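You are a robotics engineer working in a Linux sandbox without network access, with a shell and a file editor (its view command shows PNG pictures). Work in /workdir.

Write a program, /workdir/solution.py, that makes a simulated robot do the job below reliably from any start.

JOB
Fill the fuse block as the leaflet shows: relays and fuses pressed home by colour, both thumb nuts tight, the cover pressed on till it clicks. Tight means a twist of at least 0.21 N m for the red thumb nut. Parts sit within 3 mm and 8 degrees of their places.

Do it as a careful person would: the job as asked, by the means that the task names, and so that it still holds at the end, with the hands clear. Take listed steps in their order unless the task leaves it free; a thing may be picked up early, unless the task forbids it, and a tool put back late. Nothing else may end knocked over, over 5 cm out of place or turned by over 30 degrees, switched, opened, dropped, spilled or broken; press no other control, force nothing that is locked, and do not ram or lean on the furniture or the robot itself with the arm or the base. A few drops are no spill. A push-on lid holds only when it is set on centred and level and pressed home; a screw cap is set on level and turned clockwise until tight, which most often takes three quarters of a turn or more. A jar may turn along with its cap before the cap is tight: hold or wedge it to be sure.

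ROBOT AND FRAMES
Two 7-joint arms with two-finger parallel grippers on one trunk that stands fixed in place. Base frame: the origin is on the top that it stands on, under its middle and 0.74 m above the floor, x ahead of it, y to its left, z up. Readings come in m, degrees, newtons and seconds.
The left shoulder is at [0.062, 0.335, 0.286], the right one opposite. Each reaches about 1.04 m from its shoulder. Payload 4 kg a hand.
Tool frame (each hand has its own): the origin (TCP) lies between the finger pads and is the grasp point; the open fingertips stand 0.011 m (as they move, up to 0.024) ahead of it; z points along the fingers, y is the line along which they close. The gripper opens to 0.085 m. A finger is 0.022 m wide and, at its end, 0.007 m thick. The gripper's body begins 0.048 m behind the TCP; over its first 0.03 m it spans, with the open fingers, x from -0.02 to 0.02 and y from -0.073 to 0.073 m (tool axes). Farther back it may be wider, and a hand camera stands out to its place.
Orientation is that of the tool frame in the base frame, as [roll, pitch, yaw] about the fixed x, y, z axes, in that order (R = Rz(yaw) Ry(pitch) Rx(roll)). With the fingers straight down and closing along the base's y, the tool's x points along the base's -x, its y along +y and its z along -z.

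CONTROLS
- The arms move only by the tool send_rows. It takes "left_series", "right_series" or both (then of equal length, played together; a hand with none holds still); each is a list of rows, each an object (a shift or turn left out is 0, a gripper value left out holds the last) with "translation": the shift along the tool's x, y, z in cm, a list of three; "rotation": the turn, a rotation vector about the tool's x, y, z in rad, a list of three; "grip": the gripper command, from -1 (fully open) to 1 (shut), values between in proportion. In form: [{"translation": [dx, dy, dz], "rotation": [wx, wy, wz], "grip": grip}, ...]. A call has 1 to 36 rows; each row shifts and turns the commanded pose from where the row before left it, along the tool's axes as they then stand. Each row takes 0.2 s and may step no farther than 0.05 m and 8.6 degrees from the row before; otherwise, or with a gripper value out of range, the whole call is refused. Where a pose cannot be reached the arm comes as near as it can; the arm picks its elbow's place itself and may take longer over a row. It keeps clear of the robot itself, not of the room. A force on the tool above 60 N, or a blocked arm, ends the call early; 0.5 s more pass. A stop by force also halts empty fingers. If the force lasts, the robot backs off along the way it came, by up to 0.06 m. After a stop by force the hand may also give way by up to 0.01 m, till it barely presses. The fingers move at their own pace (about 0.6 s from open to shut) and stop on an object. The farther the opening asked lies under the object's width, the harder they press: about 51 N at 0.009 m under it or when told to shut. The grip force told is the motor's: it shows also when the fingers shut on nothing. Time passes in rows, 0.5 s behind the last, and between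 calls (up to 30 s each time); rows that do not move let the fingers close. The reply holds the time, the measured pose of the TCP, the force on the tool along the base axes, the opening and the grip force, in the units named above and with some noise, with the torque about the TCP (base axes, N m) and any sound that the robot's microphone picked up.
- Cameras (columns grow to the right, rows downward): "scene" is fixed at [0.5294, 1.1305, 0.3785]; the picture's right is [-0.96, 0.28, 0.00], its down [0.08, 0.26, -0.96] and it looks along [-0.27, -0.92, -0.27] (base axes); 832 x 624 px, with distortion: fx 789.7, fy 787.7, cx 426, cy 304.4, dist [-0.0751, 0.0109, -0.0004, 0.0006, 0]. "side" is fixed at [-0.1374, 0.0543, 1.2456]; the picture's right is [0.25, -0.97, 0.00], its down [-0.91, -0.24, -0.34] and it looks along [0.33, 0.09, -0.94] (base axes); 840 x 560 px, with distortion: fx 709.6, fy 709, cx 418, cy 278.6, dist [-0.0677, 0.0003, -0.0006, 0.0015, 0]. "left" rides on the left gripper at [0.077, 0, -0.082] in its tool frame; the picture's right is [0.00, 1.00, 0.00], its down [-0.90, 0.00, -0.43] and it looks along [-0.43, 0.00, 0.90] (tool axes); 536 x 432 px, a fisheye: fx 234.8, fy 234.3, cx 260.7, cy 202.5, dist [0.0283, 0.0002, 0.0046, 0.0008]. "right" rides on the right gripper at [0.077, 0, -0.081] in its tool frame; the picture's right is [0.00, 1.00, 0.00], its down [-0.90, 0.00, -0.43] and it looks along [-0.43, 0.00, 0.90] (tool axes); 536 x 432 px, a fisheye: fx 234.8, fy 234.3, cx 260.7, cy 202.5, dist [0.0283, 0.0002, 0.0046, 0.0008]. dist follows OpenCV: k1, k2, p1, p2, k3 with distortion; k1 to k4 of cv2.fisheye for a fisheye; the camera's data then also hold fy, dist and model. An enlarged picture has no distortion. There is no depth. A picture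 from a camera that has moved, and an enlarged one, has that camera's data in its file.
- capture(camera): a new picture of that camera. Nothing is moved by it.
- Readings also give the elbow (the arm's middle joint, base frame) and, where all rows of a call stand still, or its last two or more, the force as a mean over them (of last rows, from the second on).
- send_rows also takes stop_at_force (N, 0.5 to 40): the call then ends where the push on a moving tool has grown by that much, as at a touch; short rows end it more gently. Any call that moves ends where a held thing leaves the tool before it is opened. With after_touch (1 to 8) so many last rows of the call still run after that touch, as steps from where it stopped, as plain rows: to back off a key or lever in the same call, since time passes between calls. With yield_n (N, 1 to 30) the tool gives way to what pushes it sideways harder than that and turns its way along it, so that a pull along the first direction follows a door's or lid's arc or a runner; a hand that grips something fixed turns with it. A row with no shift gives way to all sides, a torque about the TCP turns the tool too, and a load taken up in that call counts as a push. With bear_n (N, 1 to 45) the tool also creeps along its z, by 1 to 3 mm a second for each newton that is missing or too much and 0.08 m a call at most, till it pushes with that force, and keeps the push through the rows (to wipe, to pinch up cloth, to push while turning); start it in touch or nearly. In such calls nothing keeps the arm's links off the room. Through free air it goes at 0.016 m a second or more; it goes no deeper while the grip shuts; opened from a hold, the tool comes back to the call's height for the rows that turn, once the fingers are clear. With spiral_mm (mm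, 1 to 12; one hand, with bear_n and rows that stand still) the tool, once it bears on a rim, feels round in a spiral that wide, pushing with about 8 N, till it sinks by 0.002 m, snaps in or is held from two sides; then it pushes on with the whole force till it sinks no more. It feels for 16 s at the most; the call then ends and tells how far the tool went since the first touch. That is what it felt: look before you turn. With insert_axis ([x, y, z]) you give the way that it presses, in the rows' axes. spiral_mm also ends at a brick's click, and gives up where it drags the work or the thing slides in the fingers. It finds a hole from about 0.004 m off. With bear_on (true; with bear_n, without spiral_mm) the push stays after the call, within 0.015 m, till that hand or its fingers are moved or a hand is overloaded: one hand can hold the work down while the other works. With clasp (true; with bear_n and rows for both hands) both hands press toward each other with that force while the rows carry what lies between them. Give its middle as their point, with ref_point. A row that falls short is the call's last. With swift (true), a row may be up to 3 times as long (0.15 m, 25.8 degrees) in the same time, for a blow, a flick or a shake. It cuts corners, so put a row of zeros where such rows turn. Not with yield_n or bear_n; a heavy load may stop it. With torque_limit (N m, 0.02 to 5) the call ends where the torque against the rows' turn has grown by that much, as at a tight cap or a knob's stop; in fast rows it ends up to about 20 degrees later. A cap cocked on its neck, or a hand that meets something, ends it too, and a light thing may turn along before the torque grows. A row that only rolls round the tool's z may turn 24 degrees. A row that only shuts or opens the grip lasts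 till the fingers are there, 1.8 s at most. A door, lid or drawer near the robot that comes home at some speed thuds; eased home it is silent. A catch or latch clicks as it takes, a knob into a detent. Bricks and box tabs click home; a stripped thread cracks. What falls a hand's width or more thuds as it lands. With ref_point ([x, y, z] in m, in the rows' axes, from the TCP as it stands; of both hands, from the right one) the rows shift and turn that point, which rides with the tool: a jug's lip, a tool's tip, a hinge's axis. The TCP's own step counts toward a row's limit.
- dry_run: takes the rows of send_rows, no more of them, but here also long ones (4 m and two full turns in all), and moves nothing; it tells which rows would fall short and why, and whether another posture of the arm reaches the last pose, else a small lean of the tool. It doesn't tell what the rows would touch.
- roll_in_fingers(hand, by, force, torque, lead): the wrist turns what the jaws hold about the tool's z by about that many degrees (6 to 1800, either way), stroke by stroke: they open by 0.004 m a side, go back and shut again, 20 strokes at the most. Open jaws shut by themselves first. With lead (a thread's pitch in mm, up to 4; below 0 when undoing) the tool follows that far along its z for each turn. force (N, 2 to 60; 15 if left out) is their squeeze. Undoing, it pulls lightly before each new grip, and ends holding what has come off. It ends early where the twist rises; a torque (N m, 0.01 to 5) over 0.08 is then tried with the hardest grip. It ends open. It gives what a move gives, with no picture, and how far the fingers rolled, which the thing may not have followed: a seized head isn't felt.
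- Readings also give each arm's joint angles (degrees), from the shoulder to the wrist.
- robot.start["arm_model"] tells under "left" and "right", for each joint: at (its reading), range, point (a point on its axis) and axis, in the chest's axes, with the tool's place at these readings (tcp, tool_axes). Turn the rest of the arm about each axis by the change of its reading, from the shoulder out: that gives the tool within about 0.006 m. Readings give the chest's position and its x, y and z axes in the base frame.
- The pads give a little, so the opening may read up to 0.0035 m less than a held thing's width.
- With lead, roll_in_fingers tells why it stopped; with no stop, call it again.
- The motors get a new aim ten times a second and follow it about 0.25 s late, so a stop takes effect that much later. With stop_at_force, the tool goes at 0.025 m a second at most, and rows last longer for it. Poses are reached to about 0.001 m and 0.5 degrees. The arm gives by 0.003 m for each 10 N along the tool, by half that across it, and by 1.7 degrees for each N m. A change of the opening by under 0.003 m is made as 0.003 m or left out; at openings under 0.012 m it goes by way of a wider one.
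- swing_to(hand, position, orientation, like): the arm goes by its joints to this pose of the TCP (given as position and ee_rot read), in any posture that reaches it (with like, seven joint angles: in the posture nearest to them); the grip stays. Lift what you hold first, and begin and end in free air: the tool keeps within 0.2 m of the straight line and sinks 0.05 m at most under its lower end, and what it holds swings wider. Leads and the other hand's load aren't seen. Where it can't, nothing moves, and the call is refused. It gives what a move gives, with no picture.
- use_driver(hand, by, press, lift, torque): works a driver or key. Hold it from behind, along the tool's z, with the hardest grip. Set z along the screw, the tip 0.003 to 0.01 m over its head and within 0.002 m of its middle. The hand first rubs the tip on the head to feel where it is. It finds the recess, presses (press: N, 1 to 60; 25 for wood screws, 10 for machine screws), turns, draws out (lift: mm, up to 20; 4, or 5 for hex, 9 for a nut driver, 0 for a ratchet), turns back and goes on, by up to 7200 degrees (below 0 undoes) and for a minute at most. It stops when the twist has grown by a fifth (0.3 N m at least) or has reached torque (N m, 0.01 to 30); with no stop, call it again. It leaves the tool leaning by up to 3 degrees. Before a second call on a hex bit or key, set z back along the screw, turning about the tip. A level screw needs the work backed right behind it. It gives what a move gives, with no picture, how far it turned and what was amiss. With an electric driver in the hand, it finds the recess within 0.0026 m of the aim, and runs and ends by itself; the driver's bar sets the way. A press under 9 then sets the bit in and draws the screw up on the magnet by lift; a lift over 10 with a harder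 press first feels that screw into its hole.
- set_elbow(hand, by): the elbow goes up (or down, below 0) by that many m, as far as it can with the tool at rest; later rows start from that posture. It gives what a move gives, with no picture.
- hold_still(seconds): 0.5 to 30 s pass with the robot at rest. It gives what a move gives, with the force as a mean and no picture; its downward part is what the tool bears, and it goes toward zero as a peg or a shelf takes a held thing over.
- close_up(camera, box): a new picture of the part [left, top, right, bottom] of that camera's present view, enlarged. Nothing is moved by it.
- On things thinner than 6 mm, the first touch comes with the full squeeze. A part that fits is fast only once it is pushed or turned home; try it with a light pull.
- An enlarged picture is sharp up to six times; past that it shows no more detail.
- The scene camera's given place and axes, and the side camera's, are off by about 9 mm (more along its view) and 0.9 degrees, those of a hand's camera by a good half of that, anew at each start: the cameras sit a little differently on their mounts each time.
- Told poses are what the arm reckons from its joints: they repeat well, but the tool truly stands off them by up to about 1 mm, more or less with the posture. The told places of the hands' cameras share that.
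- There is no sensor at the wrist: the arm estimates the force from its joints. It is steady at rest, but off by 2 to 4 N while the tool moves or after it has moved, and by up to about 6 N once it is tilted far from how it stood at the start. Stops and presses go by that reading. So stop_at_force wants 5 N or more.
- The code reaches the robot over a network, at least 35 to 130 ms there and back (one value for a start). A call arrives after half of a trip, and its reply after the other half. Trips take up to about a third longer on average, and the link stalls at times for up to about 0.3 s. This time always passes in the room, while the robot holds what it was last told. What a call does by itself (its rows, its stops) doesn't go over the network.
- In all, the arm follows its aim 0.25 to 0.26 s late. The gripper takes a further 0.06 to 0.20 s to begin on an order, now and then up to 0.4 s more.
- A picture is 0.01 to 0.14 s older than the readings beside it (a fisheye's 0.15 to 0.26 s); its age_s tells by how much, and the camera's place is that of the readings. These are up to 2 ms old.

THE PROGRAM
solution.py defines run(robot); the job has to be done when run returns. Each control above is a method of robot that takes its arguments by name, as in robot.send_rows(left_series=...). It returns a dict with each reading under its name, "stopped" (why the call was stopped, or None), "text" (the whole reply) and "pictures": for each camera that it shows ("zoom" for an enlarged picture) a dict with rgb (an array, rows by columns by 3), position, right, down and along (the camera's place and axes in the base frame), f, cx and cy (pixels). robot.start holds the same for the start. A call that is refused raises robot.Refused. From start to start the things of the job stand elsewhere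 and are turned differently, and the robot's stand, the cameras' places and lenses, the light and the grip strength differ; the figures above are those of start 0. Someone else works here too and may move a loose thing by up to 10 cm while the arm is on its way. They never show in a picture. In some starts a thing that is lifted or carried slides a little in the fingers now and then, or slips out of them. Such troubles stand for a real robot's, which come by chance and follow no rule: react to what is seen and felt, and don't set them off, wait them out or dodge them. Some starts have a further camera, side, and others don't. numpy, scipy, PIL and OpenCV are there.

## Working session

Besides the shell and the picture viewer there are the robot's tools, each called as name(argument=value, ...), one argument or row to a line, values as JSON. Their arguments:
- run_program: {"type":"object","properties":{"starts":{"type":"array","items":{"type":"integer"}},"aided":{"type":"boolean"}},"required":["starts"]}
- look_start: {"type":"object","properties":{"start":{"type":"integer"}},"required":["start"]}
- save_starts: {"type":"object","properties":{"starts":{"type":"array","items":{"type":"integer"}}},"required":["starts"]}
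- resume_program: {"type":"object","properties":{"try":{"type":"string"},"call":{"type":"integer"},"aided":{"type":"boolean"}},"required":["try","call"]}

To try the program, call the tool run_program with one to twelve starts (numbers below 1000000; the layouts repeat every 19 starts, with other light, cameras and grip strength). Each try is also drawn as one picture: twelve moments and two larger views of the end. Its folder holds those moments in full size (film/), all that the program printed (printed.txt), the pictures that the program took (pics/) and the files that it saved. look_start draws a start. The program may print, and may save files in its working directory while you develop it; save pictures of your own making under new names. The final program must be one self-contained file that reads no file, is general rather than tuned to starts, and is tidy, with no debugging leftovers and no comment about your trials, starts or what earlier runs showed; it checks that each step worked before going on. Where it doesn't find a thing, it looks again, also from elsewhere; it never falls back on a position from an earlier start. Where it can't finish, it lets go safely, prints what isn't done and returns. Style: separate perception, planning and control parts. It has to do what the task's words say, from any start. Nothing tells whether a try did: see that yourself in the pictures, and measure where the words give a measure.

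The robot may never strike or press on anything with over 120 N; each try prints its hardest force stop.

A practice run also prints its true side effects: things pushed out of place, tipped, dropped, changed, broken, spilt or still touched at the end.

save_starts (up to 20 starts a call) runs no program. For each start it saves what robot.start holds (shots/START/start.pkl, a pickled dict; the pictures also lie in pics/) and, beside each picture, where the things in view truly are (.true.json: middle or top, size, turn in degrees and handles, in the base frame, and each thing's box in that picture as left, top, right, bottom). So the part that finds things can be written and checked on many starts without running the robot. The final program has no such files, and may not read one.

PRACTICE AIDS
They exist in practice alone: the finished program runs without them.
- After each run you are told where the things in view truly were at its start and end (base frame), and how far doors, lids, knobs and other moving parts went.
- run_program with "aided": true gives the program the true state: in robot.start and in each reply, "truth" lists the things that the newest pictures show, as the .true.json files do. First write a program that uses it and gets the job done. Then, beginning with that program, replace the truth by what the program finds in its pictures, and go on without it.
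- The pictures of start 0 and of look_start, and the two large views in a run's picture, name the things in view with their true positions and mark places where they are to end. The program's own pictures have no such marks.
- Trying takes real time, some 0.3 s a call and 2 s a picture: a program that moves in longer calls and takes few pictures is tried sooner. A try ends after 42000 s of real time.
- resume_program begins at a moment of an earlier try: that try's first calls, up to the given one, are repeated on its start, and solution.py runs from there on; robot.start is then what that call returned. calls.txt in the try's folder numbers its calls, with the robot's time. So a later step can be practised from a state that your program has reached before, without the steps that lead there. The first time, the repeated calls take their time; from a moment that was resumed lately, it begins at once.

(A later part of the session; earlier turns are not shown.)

View /workdir/v/side0.png

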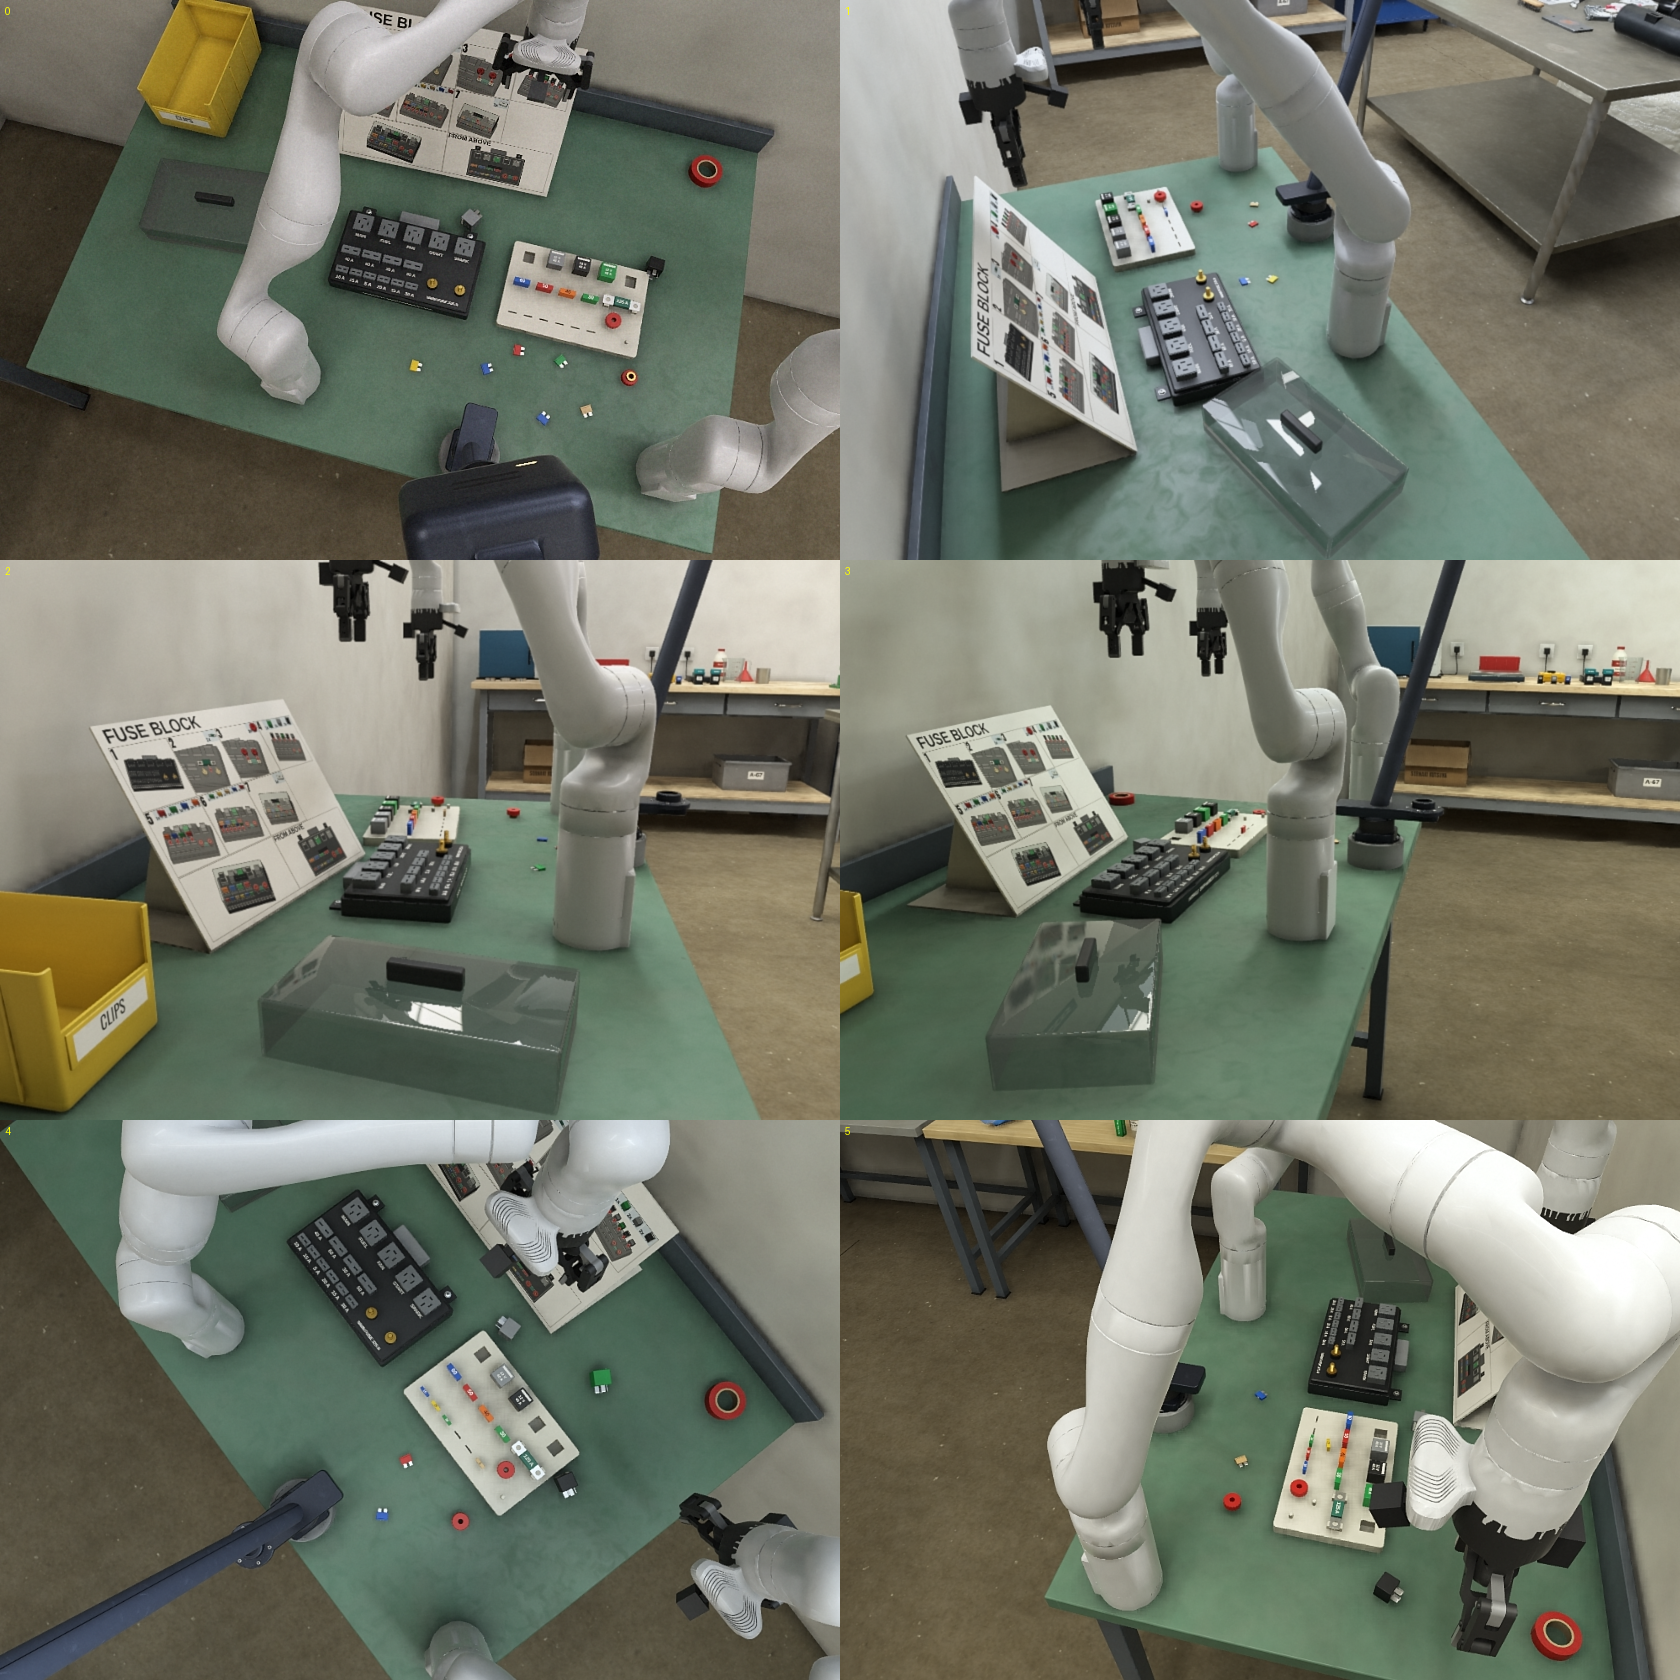

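View /workdir/v/side1.png

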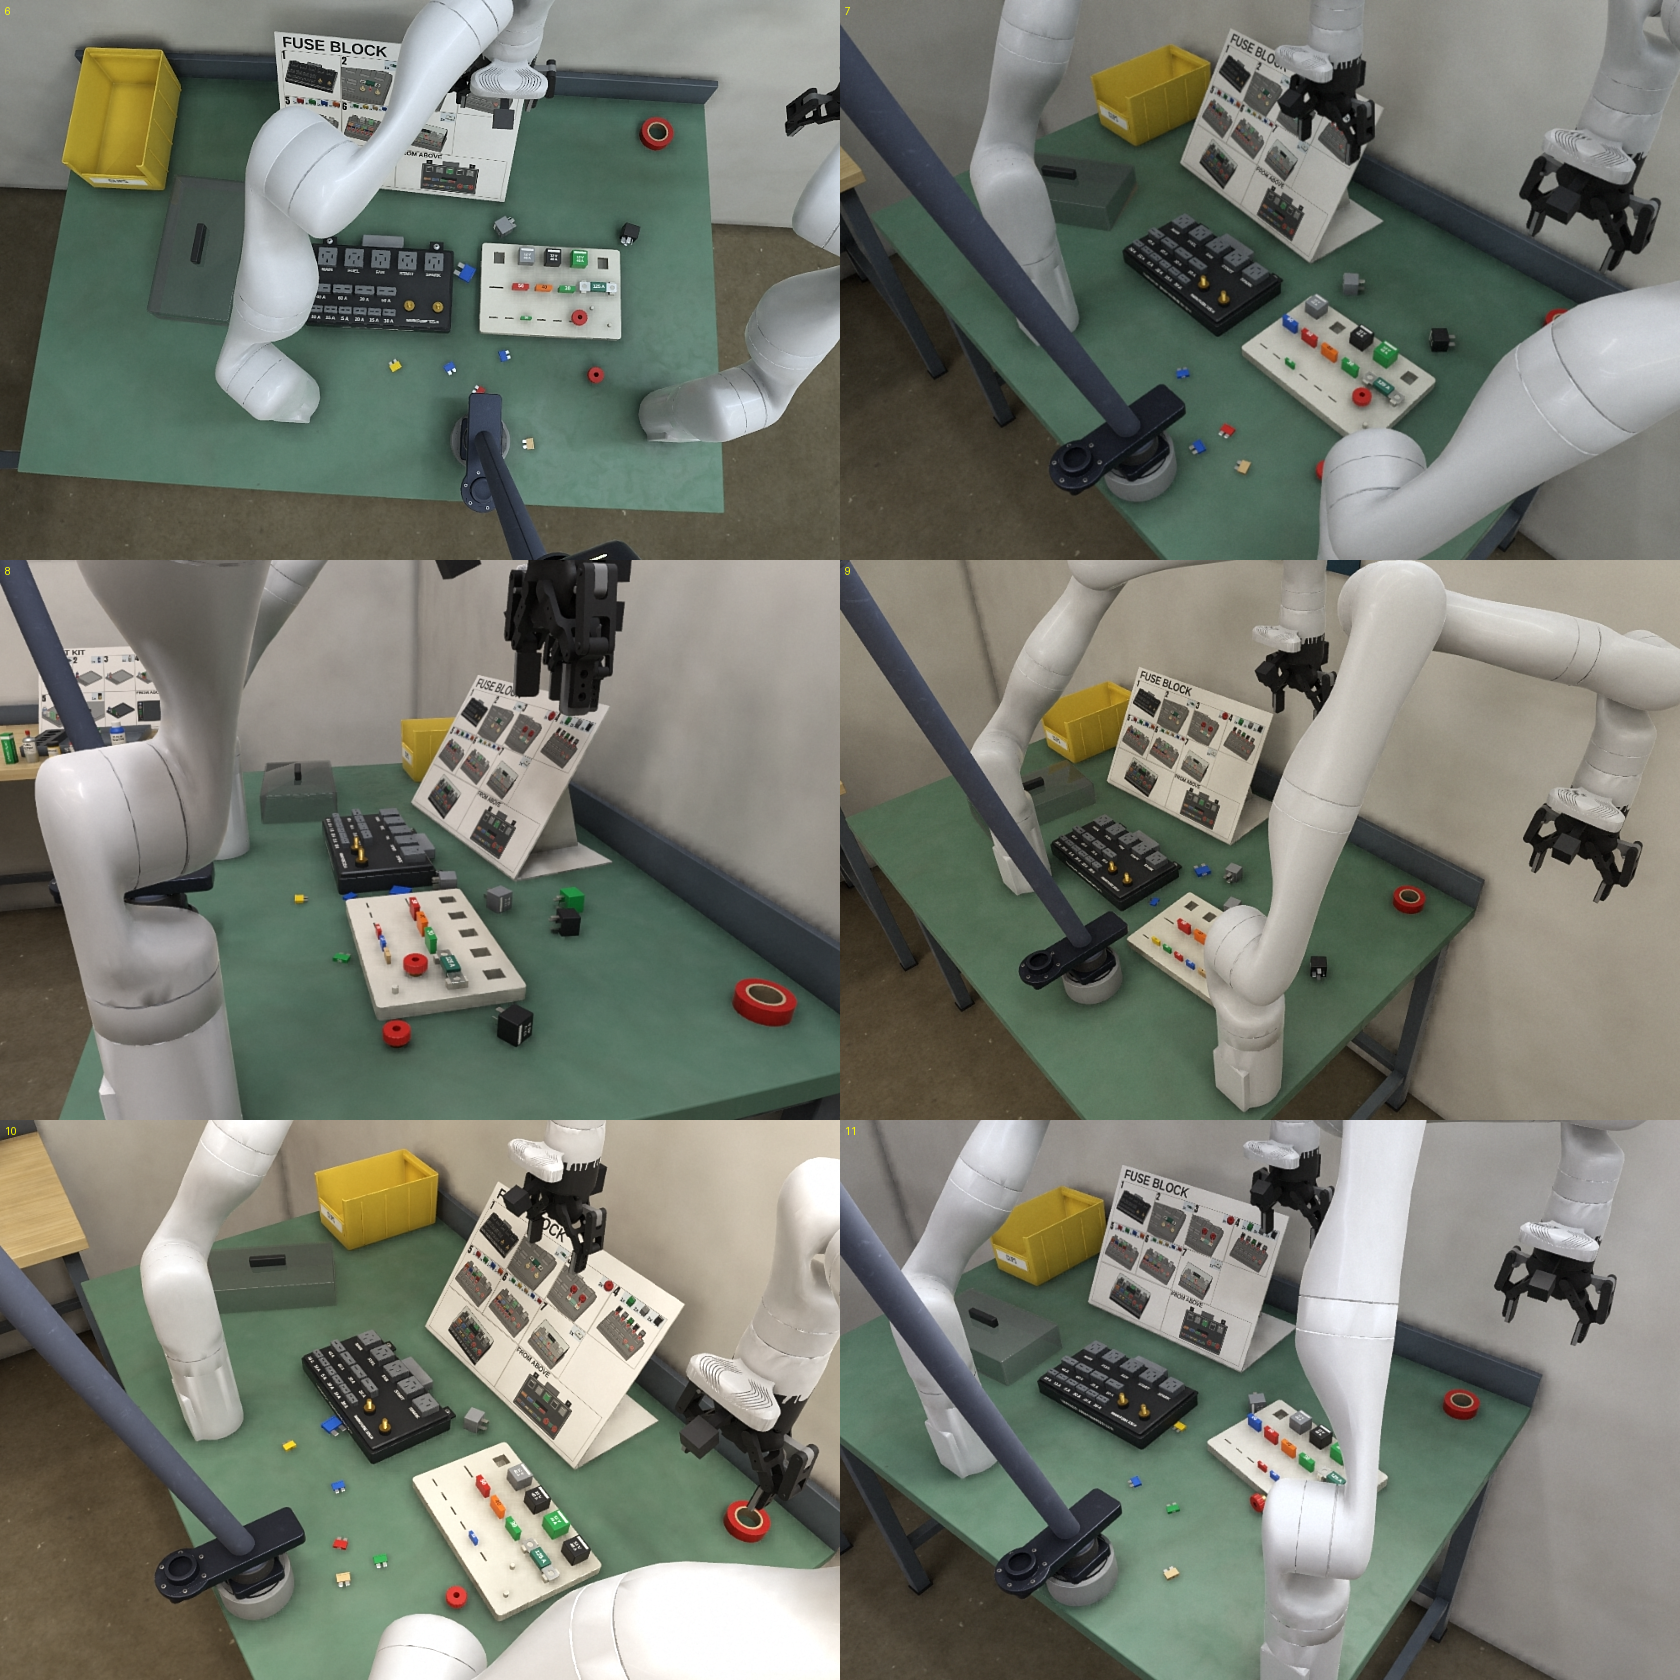

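View /workdir/v/side2.png

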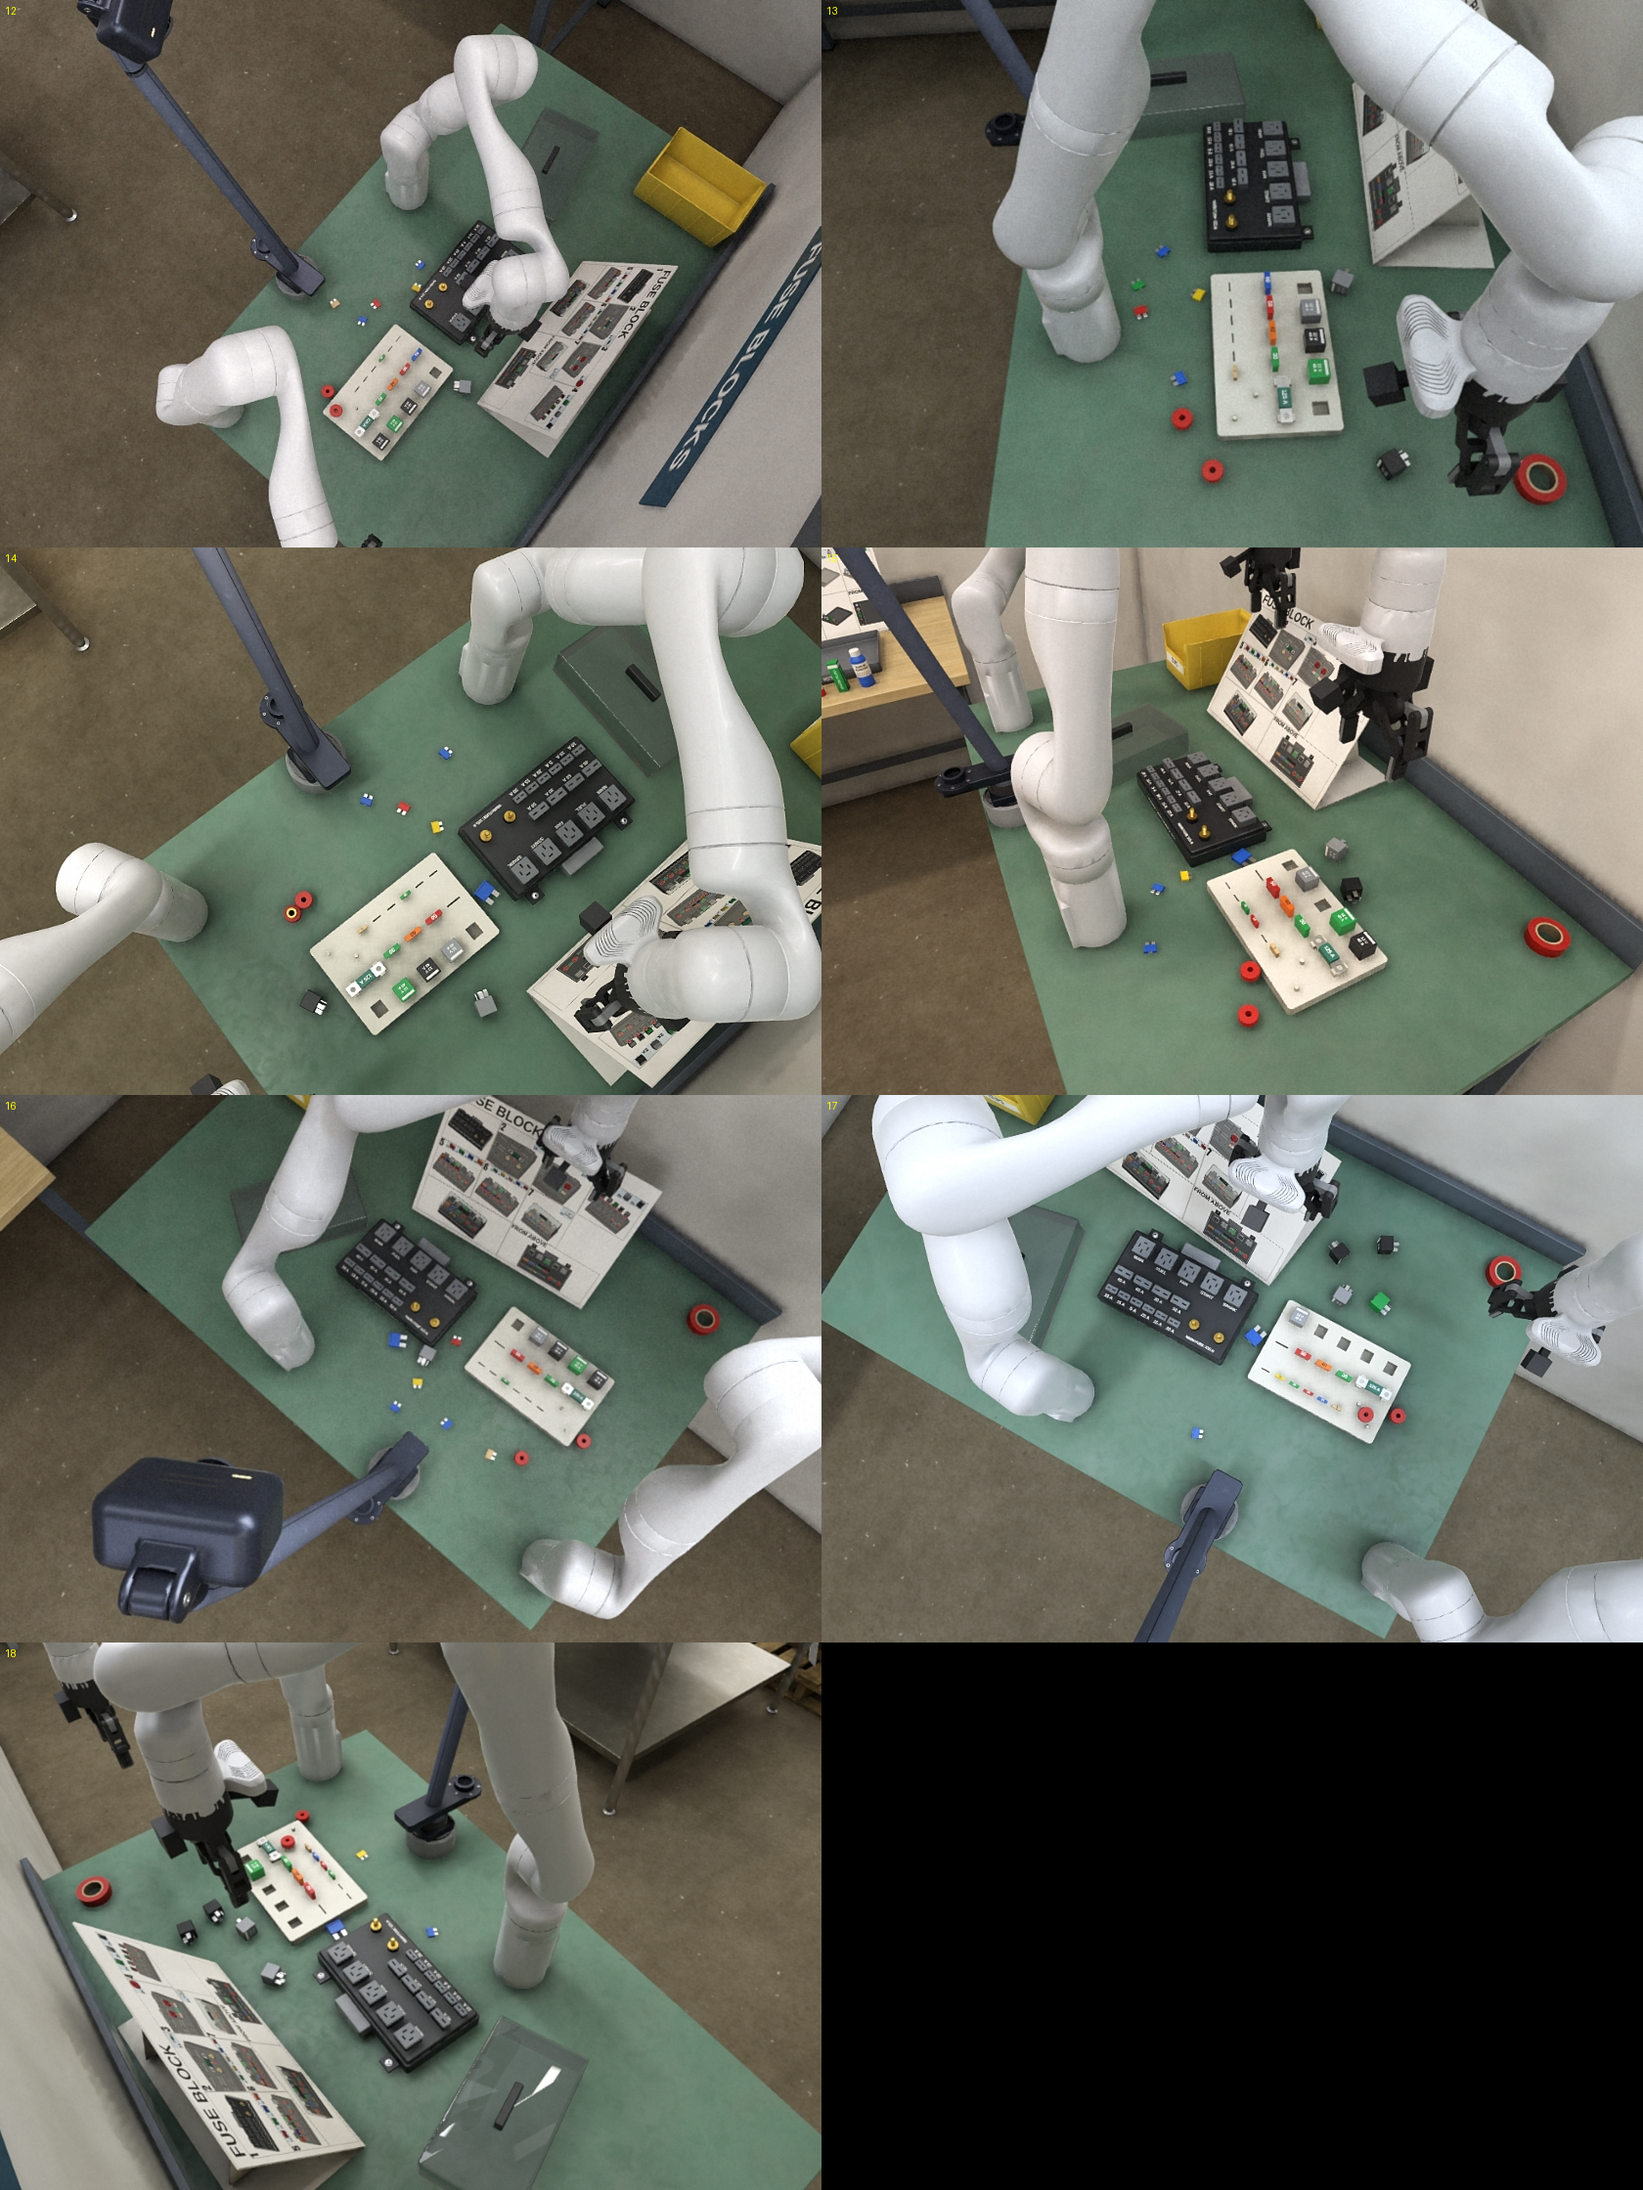

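```bash
cd /workdir; cat > dump.py <<'E'
import json,glob,pickle
for i in range(19):
    th={}
    for f in sorted(glob.glob(f'shots/{i}/pics/*.true.json')):
        d=json.load(open(f))
        for t in d['things']:
            k=(t['name'],tuple(t.get('centre',t.get('top',[]))))
            th[k]=t
    s=pickle.load(open(f'shots/{i}/start.pkl','rb'))
    print('== start',i,len(th), s['left_position'],s['right_position'], 'scene',s['pictures']['scene']['position'],'side',s['pictures']['side']['position'])
    for k in sorted(th):
        t=th[k]
        if t['tilt']!=0 or 'fuse' not in t['name'] and 'relay' not in t['name'] or t['name']=='main fuse':
            print('  ',t['name'],t.get('centre'),t['yaw'],t['tilt'],t['foot_top_z'],{a:b for a,b in t.items() if a not in('name','centre','yaw','tilt','foot_top_z','box','size')})
E
python3 dump.py
```

```text
== start 0 16 [0.5419, 0.0388, 0.3105] [0.4263, -0.5359, 0.3541] scene [0.5294 1.1305 0.3785] side [-0.1374  0.0543  1.2456]
   beige blade fuse [0.129, -0.184, 0.002] 120.0 88 [0.0, 0.005] {}
   black plug-in relay [0.419, -0.257, 0.017] -5.0 100 [0.0, 0.034] {}
   blue blade fuse [0.099, -0.113, 0.002] -117.0 88 [0.0, 0.005] {}
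   blue blade fuse [0.16, 0.002, 0.002] -151.0 88 [0.0, 0.005] {}
   green blade fuse [0.205, -0.124, 0.002] 143.0 88 [0.0, 0.005] {}
   grey plug-in relay [0.434, 0.095, 0.014] -30.0 90 [0.0, 0.028] {}
   main fuse [0.333, -0.206, 0.028] -90.0 0 [0.023, 0.034] {}
   red blade fuse [0.207, -0.046, 0.002] -175.0 88 [0.0, 0.005] {}
   yellow blade fuse [0.132, 0.126, 0.002] 179.0 88 [0.0, 0.005] {}
== start 1 16 [0.5383, 0.0751, 0.2993] [0.3637, -0.2814, 0.3686] scene [-0.0602 -0.5037  0.826 ] side [0.4555 0.9533 0.7428]
   beige blade fuse [0.083, -0.129, 0.002] 154.0 88 [0.0, 0.005] {}
   blue blade fuse [0.189, 0.123, 0.002] 91.0 88 [0.0, 0.005] {}
   green blade fuse [0.354, 0.097, 0.002] -8.0 88 [0.0, 0.005] {}
   main fuse [0.352, -0.202, 0.028] -89.0 0 [0.023, 0.034] {}
   red blade fuse [0.112, -0.057, 0.002] -159.0 88 [0.0, 0.005] {}
   yellow blade fuse [0.138, 0.133, 0.002] -146.0 88 [0.0, 0.005] {}
== start 2 16 [0.4585, -0.0347, 0.3704] [0.4047, -0.4825, 0.2844] scene [ 0.0095 -0.1424  1.1935] side [0.1281 1.1463 0.3568]
   blue blade fuse [0.121, -0.101, 0.002] 174.0 88 [0.0, 0.005] {}
   blue blade fuse [0.367, 0.041, 0.002] -41.0 88 [0.0, 0.005] {}
   green blade fuse [0.128, 0.075, 0.002] -57.0 88 [0.0, 0.005] {}
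   main fuse [0.385, -0.223, 0.028] -85.0 0 [0.023, 0.034] {}
   red blade fuse [0.09, -0.051, 0.002] -125.0 88 [0.0, 0.005] {}
   yellow blade fuse [0.277, 0.037, 0.002] -15.0 88 [0.0, 0.005] {}
== start 3 16 [0.4581, 0.0412, 0.3705] [0.4746, -0.4443, 0.3101] scene [ 0.4893 -0.8976  0.3996] side [-0.1578  1.2346  0.3993]
   beige blade fuse [0.09, -0.099, 0.002] 114.0 88 [0.0, 0.005] {}
   blue blade fuse [0.137, 0.128, 0.002] -174.0 88 [0.0, 0.005] {}
   blue blade fuse [0.196, -0.113, 0.002] 176.0 88 [0.0, 0.005] {}
   green blade fuse [0.174, -0.018, 0.002] -175.0 88 [0.0, 0.005] {}
   grey plug-in relay [0.417, 0.085, 0.014] 153.0 90 [0.0, 0.028] {}
   main fuse [0.333, -0.156, 0.028] -90.0 0 [0.023, 0.034] {}
   yellow blade fuse [0.131, 0.036, 0.002] 21.0 88 [0.0, 0.005] {}
== start 4 16 [0.4563, 0.0567, 0.3705] [0.4134, -0.3526, 0.2954] scene [-0.2442 -0.4932  0.7209] side [ 0.1907 -0.0588  1.1663]
   black plug-in relay [0.36, -0.227, 0.014] 163.0 90 [0.0, 0.028] {}
   blue blade fuse [0.095, -0.083, 0.002] -42.0 88 [0.0, 0.005] {}
   green plug-in relay [0.509, -0.129, 0.014] -121.0 90 [0.0, 0.028] {}
   grey plug-in relay [0.441, 0.036, 0.014] 104.0 90 [0.0, 0.028] {}
   main fuse [0.333, -0.156, 0.028] -90.0 0 [0.023, 0.034] {}
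   red blade fuse [0.178, -0.039, 0.002] 165.0 88 [0.0, 0.005] {}
== start 5 16 [0.5411, 0.0546, 0.3163] [0.4592, -0.428, 0.3416] scene [-0.1846 -0.4149  1.0071] side [ 0.3455 -0.7082  0.8315]
   beige blade fuse [0.161, -0.079, 0.002] -142.0 88 [0.0, 0.005] {}
   black plug-in relay [0.425, -0.263, 0.014] -25.0 90 [0.0, 0.028] {}
   blue blade fuse [0.158, 0.082, 0.002] -34.0 88 [0.0, 0.005] {}
   grey plug-in relay [0.448, 0.075, 0.014] 85.0 90 [0.0, 0.028] {}
   main fuse [0.333, -0.156, 0.028] -90.0 0 [0.023, 0.034] {}
== start 6 16 [0.4594, 0.0236, 0.3706] [0.4584, -0.4622, 0.3448] scene [-0.2967 -0.4239  1.0782] side [-0.0405  0.1133  1.2717]
   beige blade fuse [-0.001, -0.087, 0.002] 8.0 88 [0.0, 0.005] {}
   black plug-in relay [0.39, -0.269, 0.014] 165.0 90 [0.0, 0.028] {}
   blue blade fuse [0.125, 0.055, 0.002] 124.0 88 [0.0, 0.005] {}
   blue blade fuse [0.153, -0.043, 0.002] -162.0 88 [0.0, 0.005] {}
   blue maxi fuse [0.305, 0.037, 0.004] -27.0 89 [-0.001, 0.009] {}
   grey plug-in relay [0.396, -0.037, 0.014] -56.0 90 [0.0, 0.028] {}
   main fuse [0.283, -0.206, 0.028] -90.0 0 [0.023, 0.034] {}
   red blade fuse [0.087, 0.003, 0.002] -30.0 88 [0.0, 0.005] {}
   yellow blade fuse [0.125, 0.155, 0.002] -56.0 88 [0.0, 0.005] {}
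== start 7 16 [0.4526, 0.0812, 0.2842] [0.4554, -0.2963, 0.3195] scene [0.1237 1.2071 0.5708] side [-0.2219 -0.485   0.839 ]
   beige blade fuse [0.103, -0.095, 0.002] 23.0 88 [0.0, 0.005] {}
   black plug-in relay [0.484, -0.158, 0.014] -45.0 90 [0.0, 0.028] {}
   blue blade fuse [0.078, -0.029, 0.002] 78.0 88 [0.0, 0.005] {}
   blue blade fuse [0.15, 0.091, 0.002] -31.0 88 [0.0, 0.005] {}
   grey plug-in relay [0.481, 0.026, 0.014] -50.0 90 [0.0, 0.028] {}
   main fuse [0.333, -0.156, 0.028] -90.0 0 [0.023, 0.034] {}
   red blade fuse [0.126, -0.038, 0.002] 103.0 88 [0.0, 0.005] {}
   yellow blade fuse [0.099, 0.082, 0.002] 51.0 88 [0.0, 0.005] {}
== start 8 16 [0.5431, 0.0193, 0.2961] [0.3756, -0.2649, 0.3474] scene [0.4479 1.0563 0.6599] side [ 0.1553 -0.7363  0.4174]
   black plug-in relay [0.37, -0.251, 0.014] 122.0 90 [0.0, 0.028] {}
   black plug-in relay [0.516, -0.068, 0.014] 172.0 90 [0.0, 0.028] {}
   blue blade fuse [0.255, 0.091, 0.002] -141.0 88 [0.0, 0.005] {}
   blue maxi fuse [0.324, 0.082, 0.004] 149.0 89 [-0.001, 0.009] {}
   green blade fuse [0.221, -0.069, 0.002] -30.0 88 [0.0, 0.005] {}
   green plug-in relay [0.549, -0.012, 0.014] -177.0 90 [0.0, 0.028] {}
   grey plug-in relay [0.393, 0.084, 0.014] 170.0 90 [0.0, 0.028] {}
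   grey plug-in relay [0.453, 0.02, 0.014] 115.0 90 [0.0, 0.028] {}
   main fuse [0.333, -0.156, 0.028] -90.0 0 [0.023, 0.034] {}
   yellow blade fuse [0.182, 0.102, 0.002] -95.0 88 [0.0, 0.005] {}
== start 9 16 [0.4564, -0.0543, 0.3699] [0.4698, -0.5563, 0.2863] scene [-0.1458 -0.1257  1.2361] side [-0.3003 -0.7023  0.8542]
   black plug-in relay [0.289, -0.268, 0.014] -137.0 90 [0.0, 0.028] {}
   black plug-in relay [0.464, -0.072, 0.014] 99.0 90 [0.0, 0.028] {}
   blue blade fuse [0.199, 0.086, 0.002] 24.0 88 [0.0, 0.005] {}
   blue maxi fuse [0.332, 0.09, 0.004] -21.0 89 [-0.001, 0.009] {}
   green plug-in relay [0.375, -0.137, 0.014] 111.0 90 [0.0, 0.028] {}
   grey plug-in relay [0.292, -0.055, 0.014] -158.0 90 [0.0, 0.028] {}
   grey plug-in relay [0.359, 0.023, 0.014] -167.0 90 [0.0, 0.028] {}
   main fuse [0.202, -0.174, 0.028] -85.0 0 [0.023, 0.034] {}
== start 10 16 [0.5361, 0.0889, 0.3089] [0.4534, -0.2999, 0.2807] scene [0.416  1.159  0.5608] side [-0.0695 -0.5217  0.8469]
   beige blade fuse [0.105, -0.052, 0.002] 160.0 88 [0.0, 0.005] {}
   blue blade fuse [0.172, 0.094, 0.002] 169.0 88 [0.0, 0.005] {}
   blue maxi fuse [0.222, 0.209, 0.004] -167.0 89 [-0.001, 0.009] {}
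   green blade fuse [0.164, -0.052, 0.002] 163.0 88 [0.0, 0.005] {}
   grey plug-in relay [0.426, 0.09, 0.014] -61.0 90 [0.0, 0.028] {}
   main fuse [0.345, -0.176, 0.028] -95.0 0 [0.023, 0.034] {}
   red blade fuse [0.13, 0.004, 0.002] -43.0 88 [0.0, 0.005] {}
   yellow blade fuse [0.141, 0.214, 0.002] 6.0 88 [0.0, 0.005] {}
== start 11 16 [0.5425, 0.0217, 0.3003] [0.5291, -0.3989, 0.299] scene [-0.0324  1.1983  0.433 ] side [-0.3385 -0.5619  0.8376]
   beige blade fuse [0.079, -0.096, 0.002] -22.0 88 [0.0, 0.005] {}
   blue blade fuse [0.175, 0.066, 0.002] 64.0 88 [0.0, 0.005] {}
   green blade fuse [0.172, -0.018, 0.002] -34.0 88 [0.0, 0.005] {}
   grey plug-in relay [0.44, 0.018, 0.014] 76.0 90 [0.0, 0.028] {}
   main fuse [0.348, -0.204, 0.028] -103.0 0 [0.023, 0.034] {}
   yellow blade fuse [0.316, 0.094, 0.002] 88.0 88 [0.0, 0.005] {}
== start 12 16 [0.4433, 0.1226, 0.3235] [0.4967, -0.3696, 0.3179] scene [-0.1027 -0.0512  1.214 ] side [ 0.478  -0.1912  1.5438]
   beige blade fuse [0.1, 0.008, 0.002] 75.0 88 [0.0, 0.005] {}
   blue blade fuse [0.176, 0.015, 0.002] -159.0 88 [0.0, 0.005] {}
   blue blade fuse [0.196, 0.203, 0.002] 85.0 88 [0.0, 0.005] {}
   grey plug-in relay [0.447, 0.037, 0.014] -147.0 90 [0.0, 0.028] {}
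   main fuse [0.333, -0.156, 0.028] -90.0 0 [0.023, 0.034] {}
   red blade fuse [0.175, 0.065, 0.002] 168.0 88 [0.0, 0.005] {}
   yellow blade fuse [0.224, 0.156, 0.002] 15.0 88 [0.0, 0.005] {}
== start 13 16 [0.4599, -0.008, 0.3703] [0.4519, -0.6013, 0.2905] scene [ 0.014  -0.0257  1.0709] side [ 0.2396 -0.8133  0.8732]
   black plug-in relay [0.469, -0.547, 0.014] 25.0 90 [0.0, 0.028] {}
   blue blade fuse [0.165, -0.185, 0.002] 44.0 88 [0.0, 0.005] {}
   blue blade fuse [0.19, -0.409, 0.002] 112.0 88 [0.0, 0.005] {}
   green blade fuse [0.129, -0.246, 0.002] 28.0 88 [0.0, 0.005] {}
   grey plug-in relay [0.442, -0.263, 0.014] 61.0 90 [0.0, 0.028] {}
   main fuse [0.333, -0.456, 0.028] -90.0 0 [0.023, 0.034] {}
   red blade fuse [0.135, -0.297, 0.002] -164.0 88 [0.0, 0.005] {}
   yellow blade fuse [0.219, -0.269, 0.002] 60.0 88 [0.0, 0.005] {}
== start 14 16 [0.5371, 0.0815, 0.2862] [0.422, -0.3429, 0.2689] scene [-0.1902 -0.3773  0.8408] side [ 0.3886 -0.1219  1.0958]
   black plug-in relay [0.311, -0.241, 0.014] 24.0 90 [0.0, 0.028] {}
   blue blade fuse [0.099, 0.027, 0.002] 31.0 88 [0.0, 0.005] {}
   blue blade fuse [0.118, 0.185, 0.002] 9.0 88 [0.0, 0.005] {}
   blue maxi fuse [0.348, 0.082, 0.004] -77.0 89 [-0.001, 0.009] {}
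   grey plug-in relay [0.476, -0.036, 0.014] 162.0 90 [0.0, 0.028] {}
   main fuse [0.333, -0.156, 0.028] -90.0 0 [0.023, 0.034] {}
   red blade fuse [0.15, 0.065, 0.002] -156.0 88 [0.0, 0.005] {}
   yellow blade fuse [0.211, 0.09, 0.002] -25.0 88 [0.0, 0.005] {}
== start 15 16 [0.544, -0.0013, 0.2839] [0.4145, -0.4709, 0.2961] scene [0.3835 0.0477 1.0256] side [-0.0062 -0.886   0.6842]
   black plug-in relay [0.442, -0.468, 0.014] -111.0 90 [0.0, 0.028] {}
   blue blade fuse [0.117, -0.411, 0.002] -21.0 88 [0.0, 0.005] {}
   blue blade fuse [0.169, -0.311, 0.002] 129.0 88 [0.0, 0.005] {}
   blue maxi fuse [0.328, -0.316, 0.004] -161.0 89 [-0.001, 0.009] {}
   grey plug-in relay [0.478, -0.377, 0.014] 17.0 90 [0.0, 0.028] {}
   main fuse [0.333, -0.556, 0.028] -90.0 0 [0.023, 0.034] {}
   yellow blade fuse [0.224, -0.306, 0.002] -106.0 88 [0.0, 0.005] {}
== start 16 16 [0.5384, 0.0744, 0.3214] [0.5182, -0.4532, 0.3182] scene [0.5536 0.7975 0.9385] side [-0.0334 -0.0806  1.2218]
   beige blade fuse [0.152, -0.119, 0.002] -163.0 88 [0.0, 0.005] {}
   blue blade fuse [0.103, 0.086, 0.002] -81.0 88 [0.0, 0.005] {}
   blue blade fuse [0.143, -0.012, 0.002] -5.0 88 [0.0, 0.005] {}
   blue maxi fuse [0.209, 0.173, 0.004] -146.0 89 [-0.001, 0.009] {}
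   grey plug-in relay [0.219, 0.104, 0.014] -169.0 90 [0.0, 0.028] {}
   main fuse [0.349, -0.175, 0.028] -88.0 0 [0.023, 0.034] {}
   red blade fuse [0.288, 0.082, 0.002] -65.0 88 [0.0, 0.005] {}
   yellow blade fuse [0.167, 0.084, 0.002] 127.0 88 [0.0, 0.005] {}
== start 17 16 [0.4422, 0.1259, 0.3296] [0.4723, -0.2688, 0.2628] scene [-0.2078 -0.4798  0.6607] side [0.1075 0.0153 1.1148]
   black plug-in relay [0.536, 0.019, 0.014] 65.0 90 [0.0, 0.028] {}
   black plug-in relay [0.594, -0.06, 0.014] -64.0 90 [0.0, 0.028] {}
   blue blade fuse [0.109, 0.086, 0.002] -161.0 88 [0.0, 0.005] {}
   blue maxi fuse [0.321, 0.079, 0.004] -108.0 89 [-0.001, 0.009] {}
   green plug-in relay [0.483, -0.1, 0.014] -104.0 90 [0.0, 0.028] {}
   grey plug-in relay [0.465, -0.028, 0.014] -5.0 90 [0.0, 0.028] {}
   main fuse [0.333, -0.156, 0.028] -90.0 0 [0.023, 0.034] {}
== start 18 16 [0.4445, 0.118, 0.3188] [0.4533, -0.2997, 0.2688] scene [-0.1018 -0.3804  0.8953] side [0.5605 0.6751 0.9383]
   black plug-in relay [0.437, -0.088, 0.014] 94.0 90 [0.0, 0.028] {}
   black plug-in relay [0.499, -0.075, 0.014] 79.0 90 [0.0, 0.028] {}
   blue blade fuse [0.138, 0.182, 0.002] 65.0 88 [0.0, 0.005] {}
   blue maxi fuse [0.275, 0.076, 0.004] -4.0 89 [-0.001, 0.009] {}
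   grey plug-in relay [0.409, -0.025, 0.014] -79.0 90 [0.0, 0.028] {}
   grey plug-in relay [0.416, 0.097, 0.014] 121.0 90 [0.0, 0.028] {}
   main fuse [0.283, -0.156, 0.028] -90.0 0 [0.023, 0.034] {}
   yellow blade fuse [0.134, -0.049, 0.002] 3.0 88 [0.0, 0.005] {}
```

look_start(
  start=14,
)

```text
t: 0.0
left_position: [0.5371, 0.0815, 0.2862]
left_ee_rot: [180.0, 0.0, -180.0]
left_force: [0.0, 0.0, 0.0]
left_wrist_torque: [0.0, 0.0, 0.0]
left_opening: 0.0851
left_gripper_force: 0.0
left_joint angles: [13.8, 35.2, -26.7, 64.8, 15.1, 83.2, 142.0]
left_elbow: [0.295, 0.2789, 0.6309]
right_position: [0.422, -0.3429, 0.2689]
right_ee_rot: [180.0, 0.0, -180.0]
right_force: [0.0, 0.0, 0.0]
right_wrist_torque: [0.0, 0.0, 0.0]
right_opening: 0.0851
right_gripper_force: 0.0
right_joint angles: [119.5, -44.4, 79.3, 104.6, 43.5, 86.9, 132.7]
right_elbow: [0.2121, -0.5771, 0.5907]
chest position: [-0.0001, 0.0, 0.2858]
chest axes: [[1.0, 0.0004, 0.0], [-0.0004, 1.0, 0.0], [0.0, 0.0, 1.0]]
pictures: runs/002_start14/pics/000_scene.png, runs/002_start14/pics/000_right.png, runs/002_start14/pics/000_left.png, runs/002_start14/pics/000_side.png
```

View /workdir/runs/002_start14/pics/000_side.png

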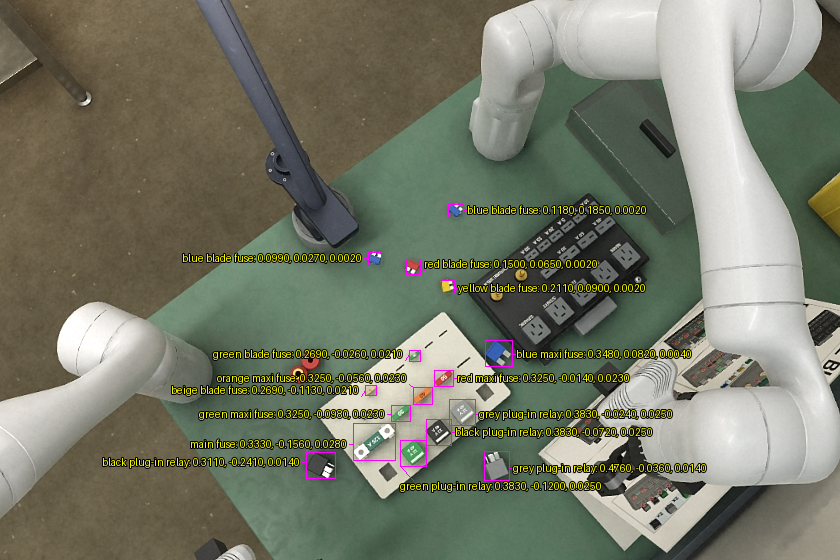

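```bash
cd /workdir; python3 -c "
from PIL import Image, ImageDraw
import os
for k,rng in enumerate([range(0,6),range(6,12),range(12,19)]):
    rows=(len(rng)+1)//2
    M=Image.new('RGB',(1664,624*rows))
    for j,i in enumerate(rng):
        im=Image.open(f'shots/{i}/pics/000_scene.png').convert('RGB'); ImageDraw.Draw(im).text((5,5),str(i),fill='yellow')
        M.paste(im,((j%2)*832,(j//2)*624))
    M.save(f'v/scene{k}.png')
"
```

```text
(no output)
```

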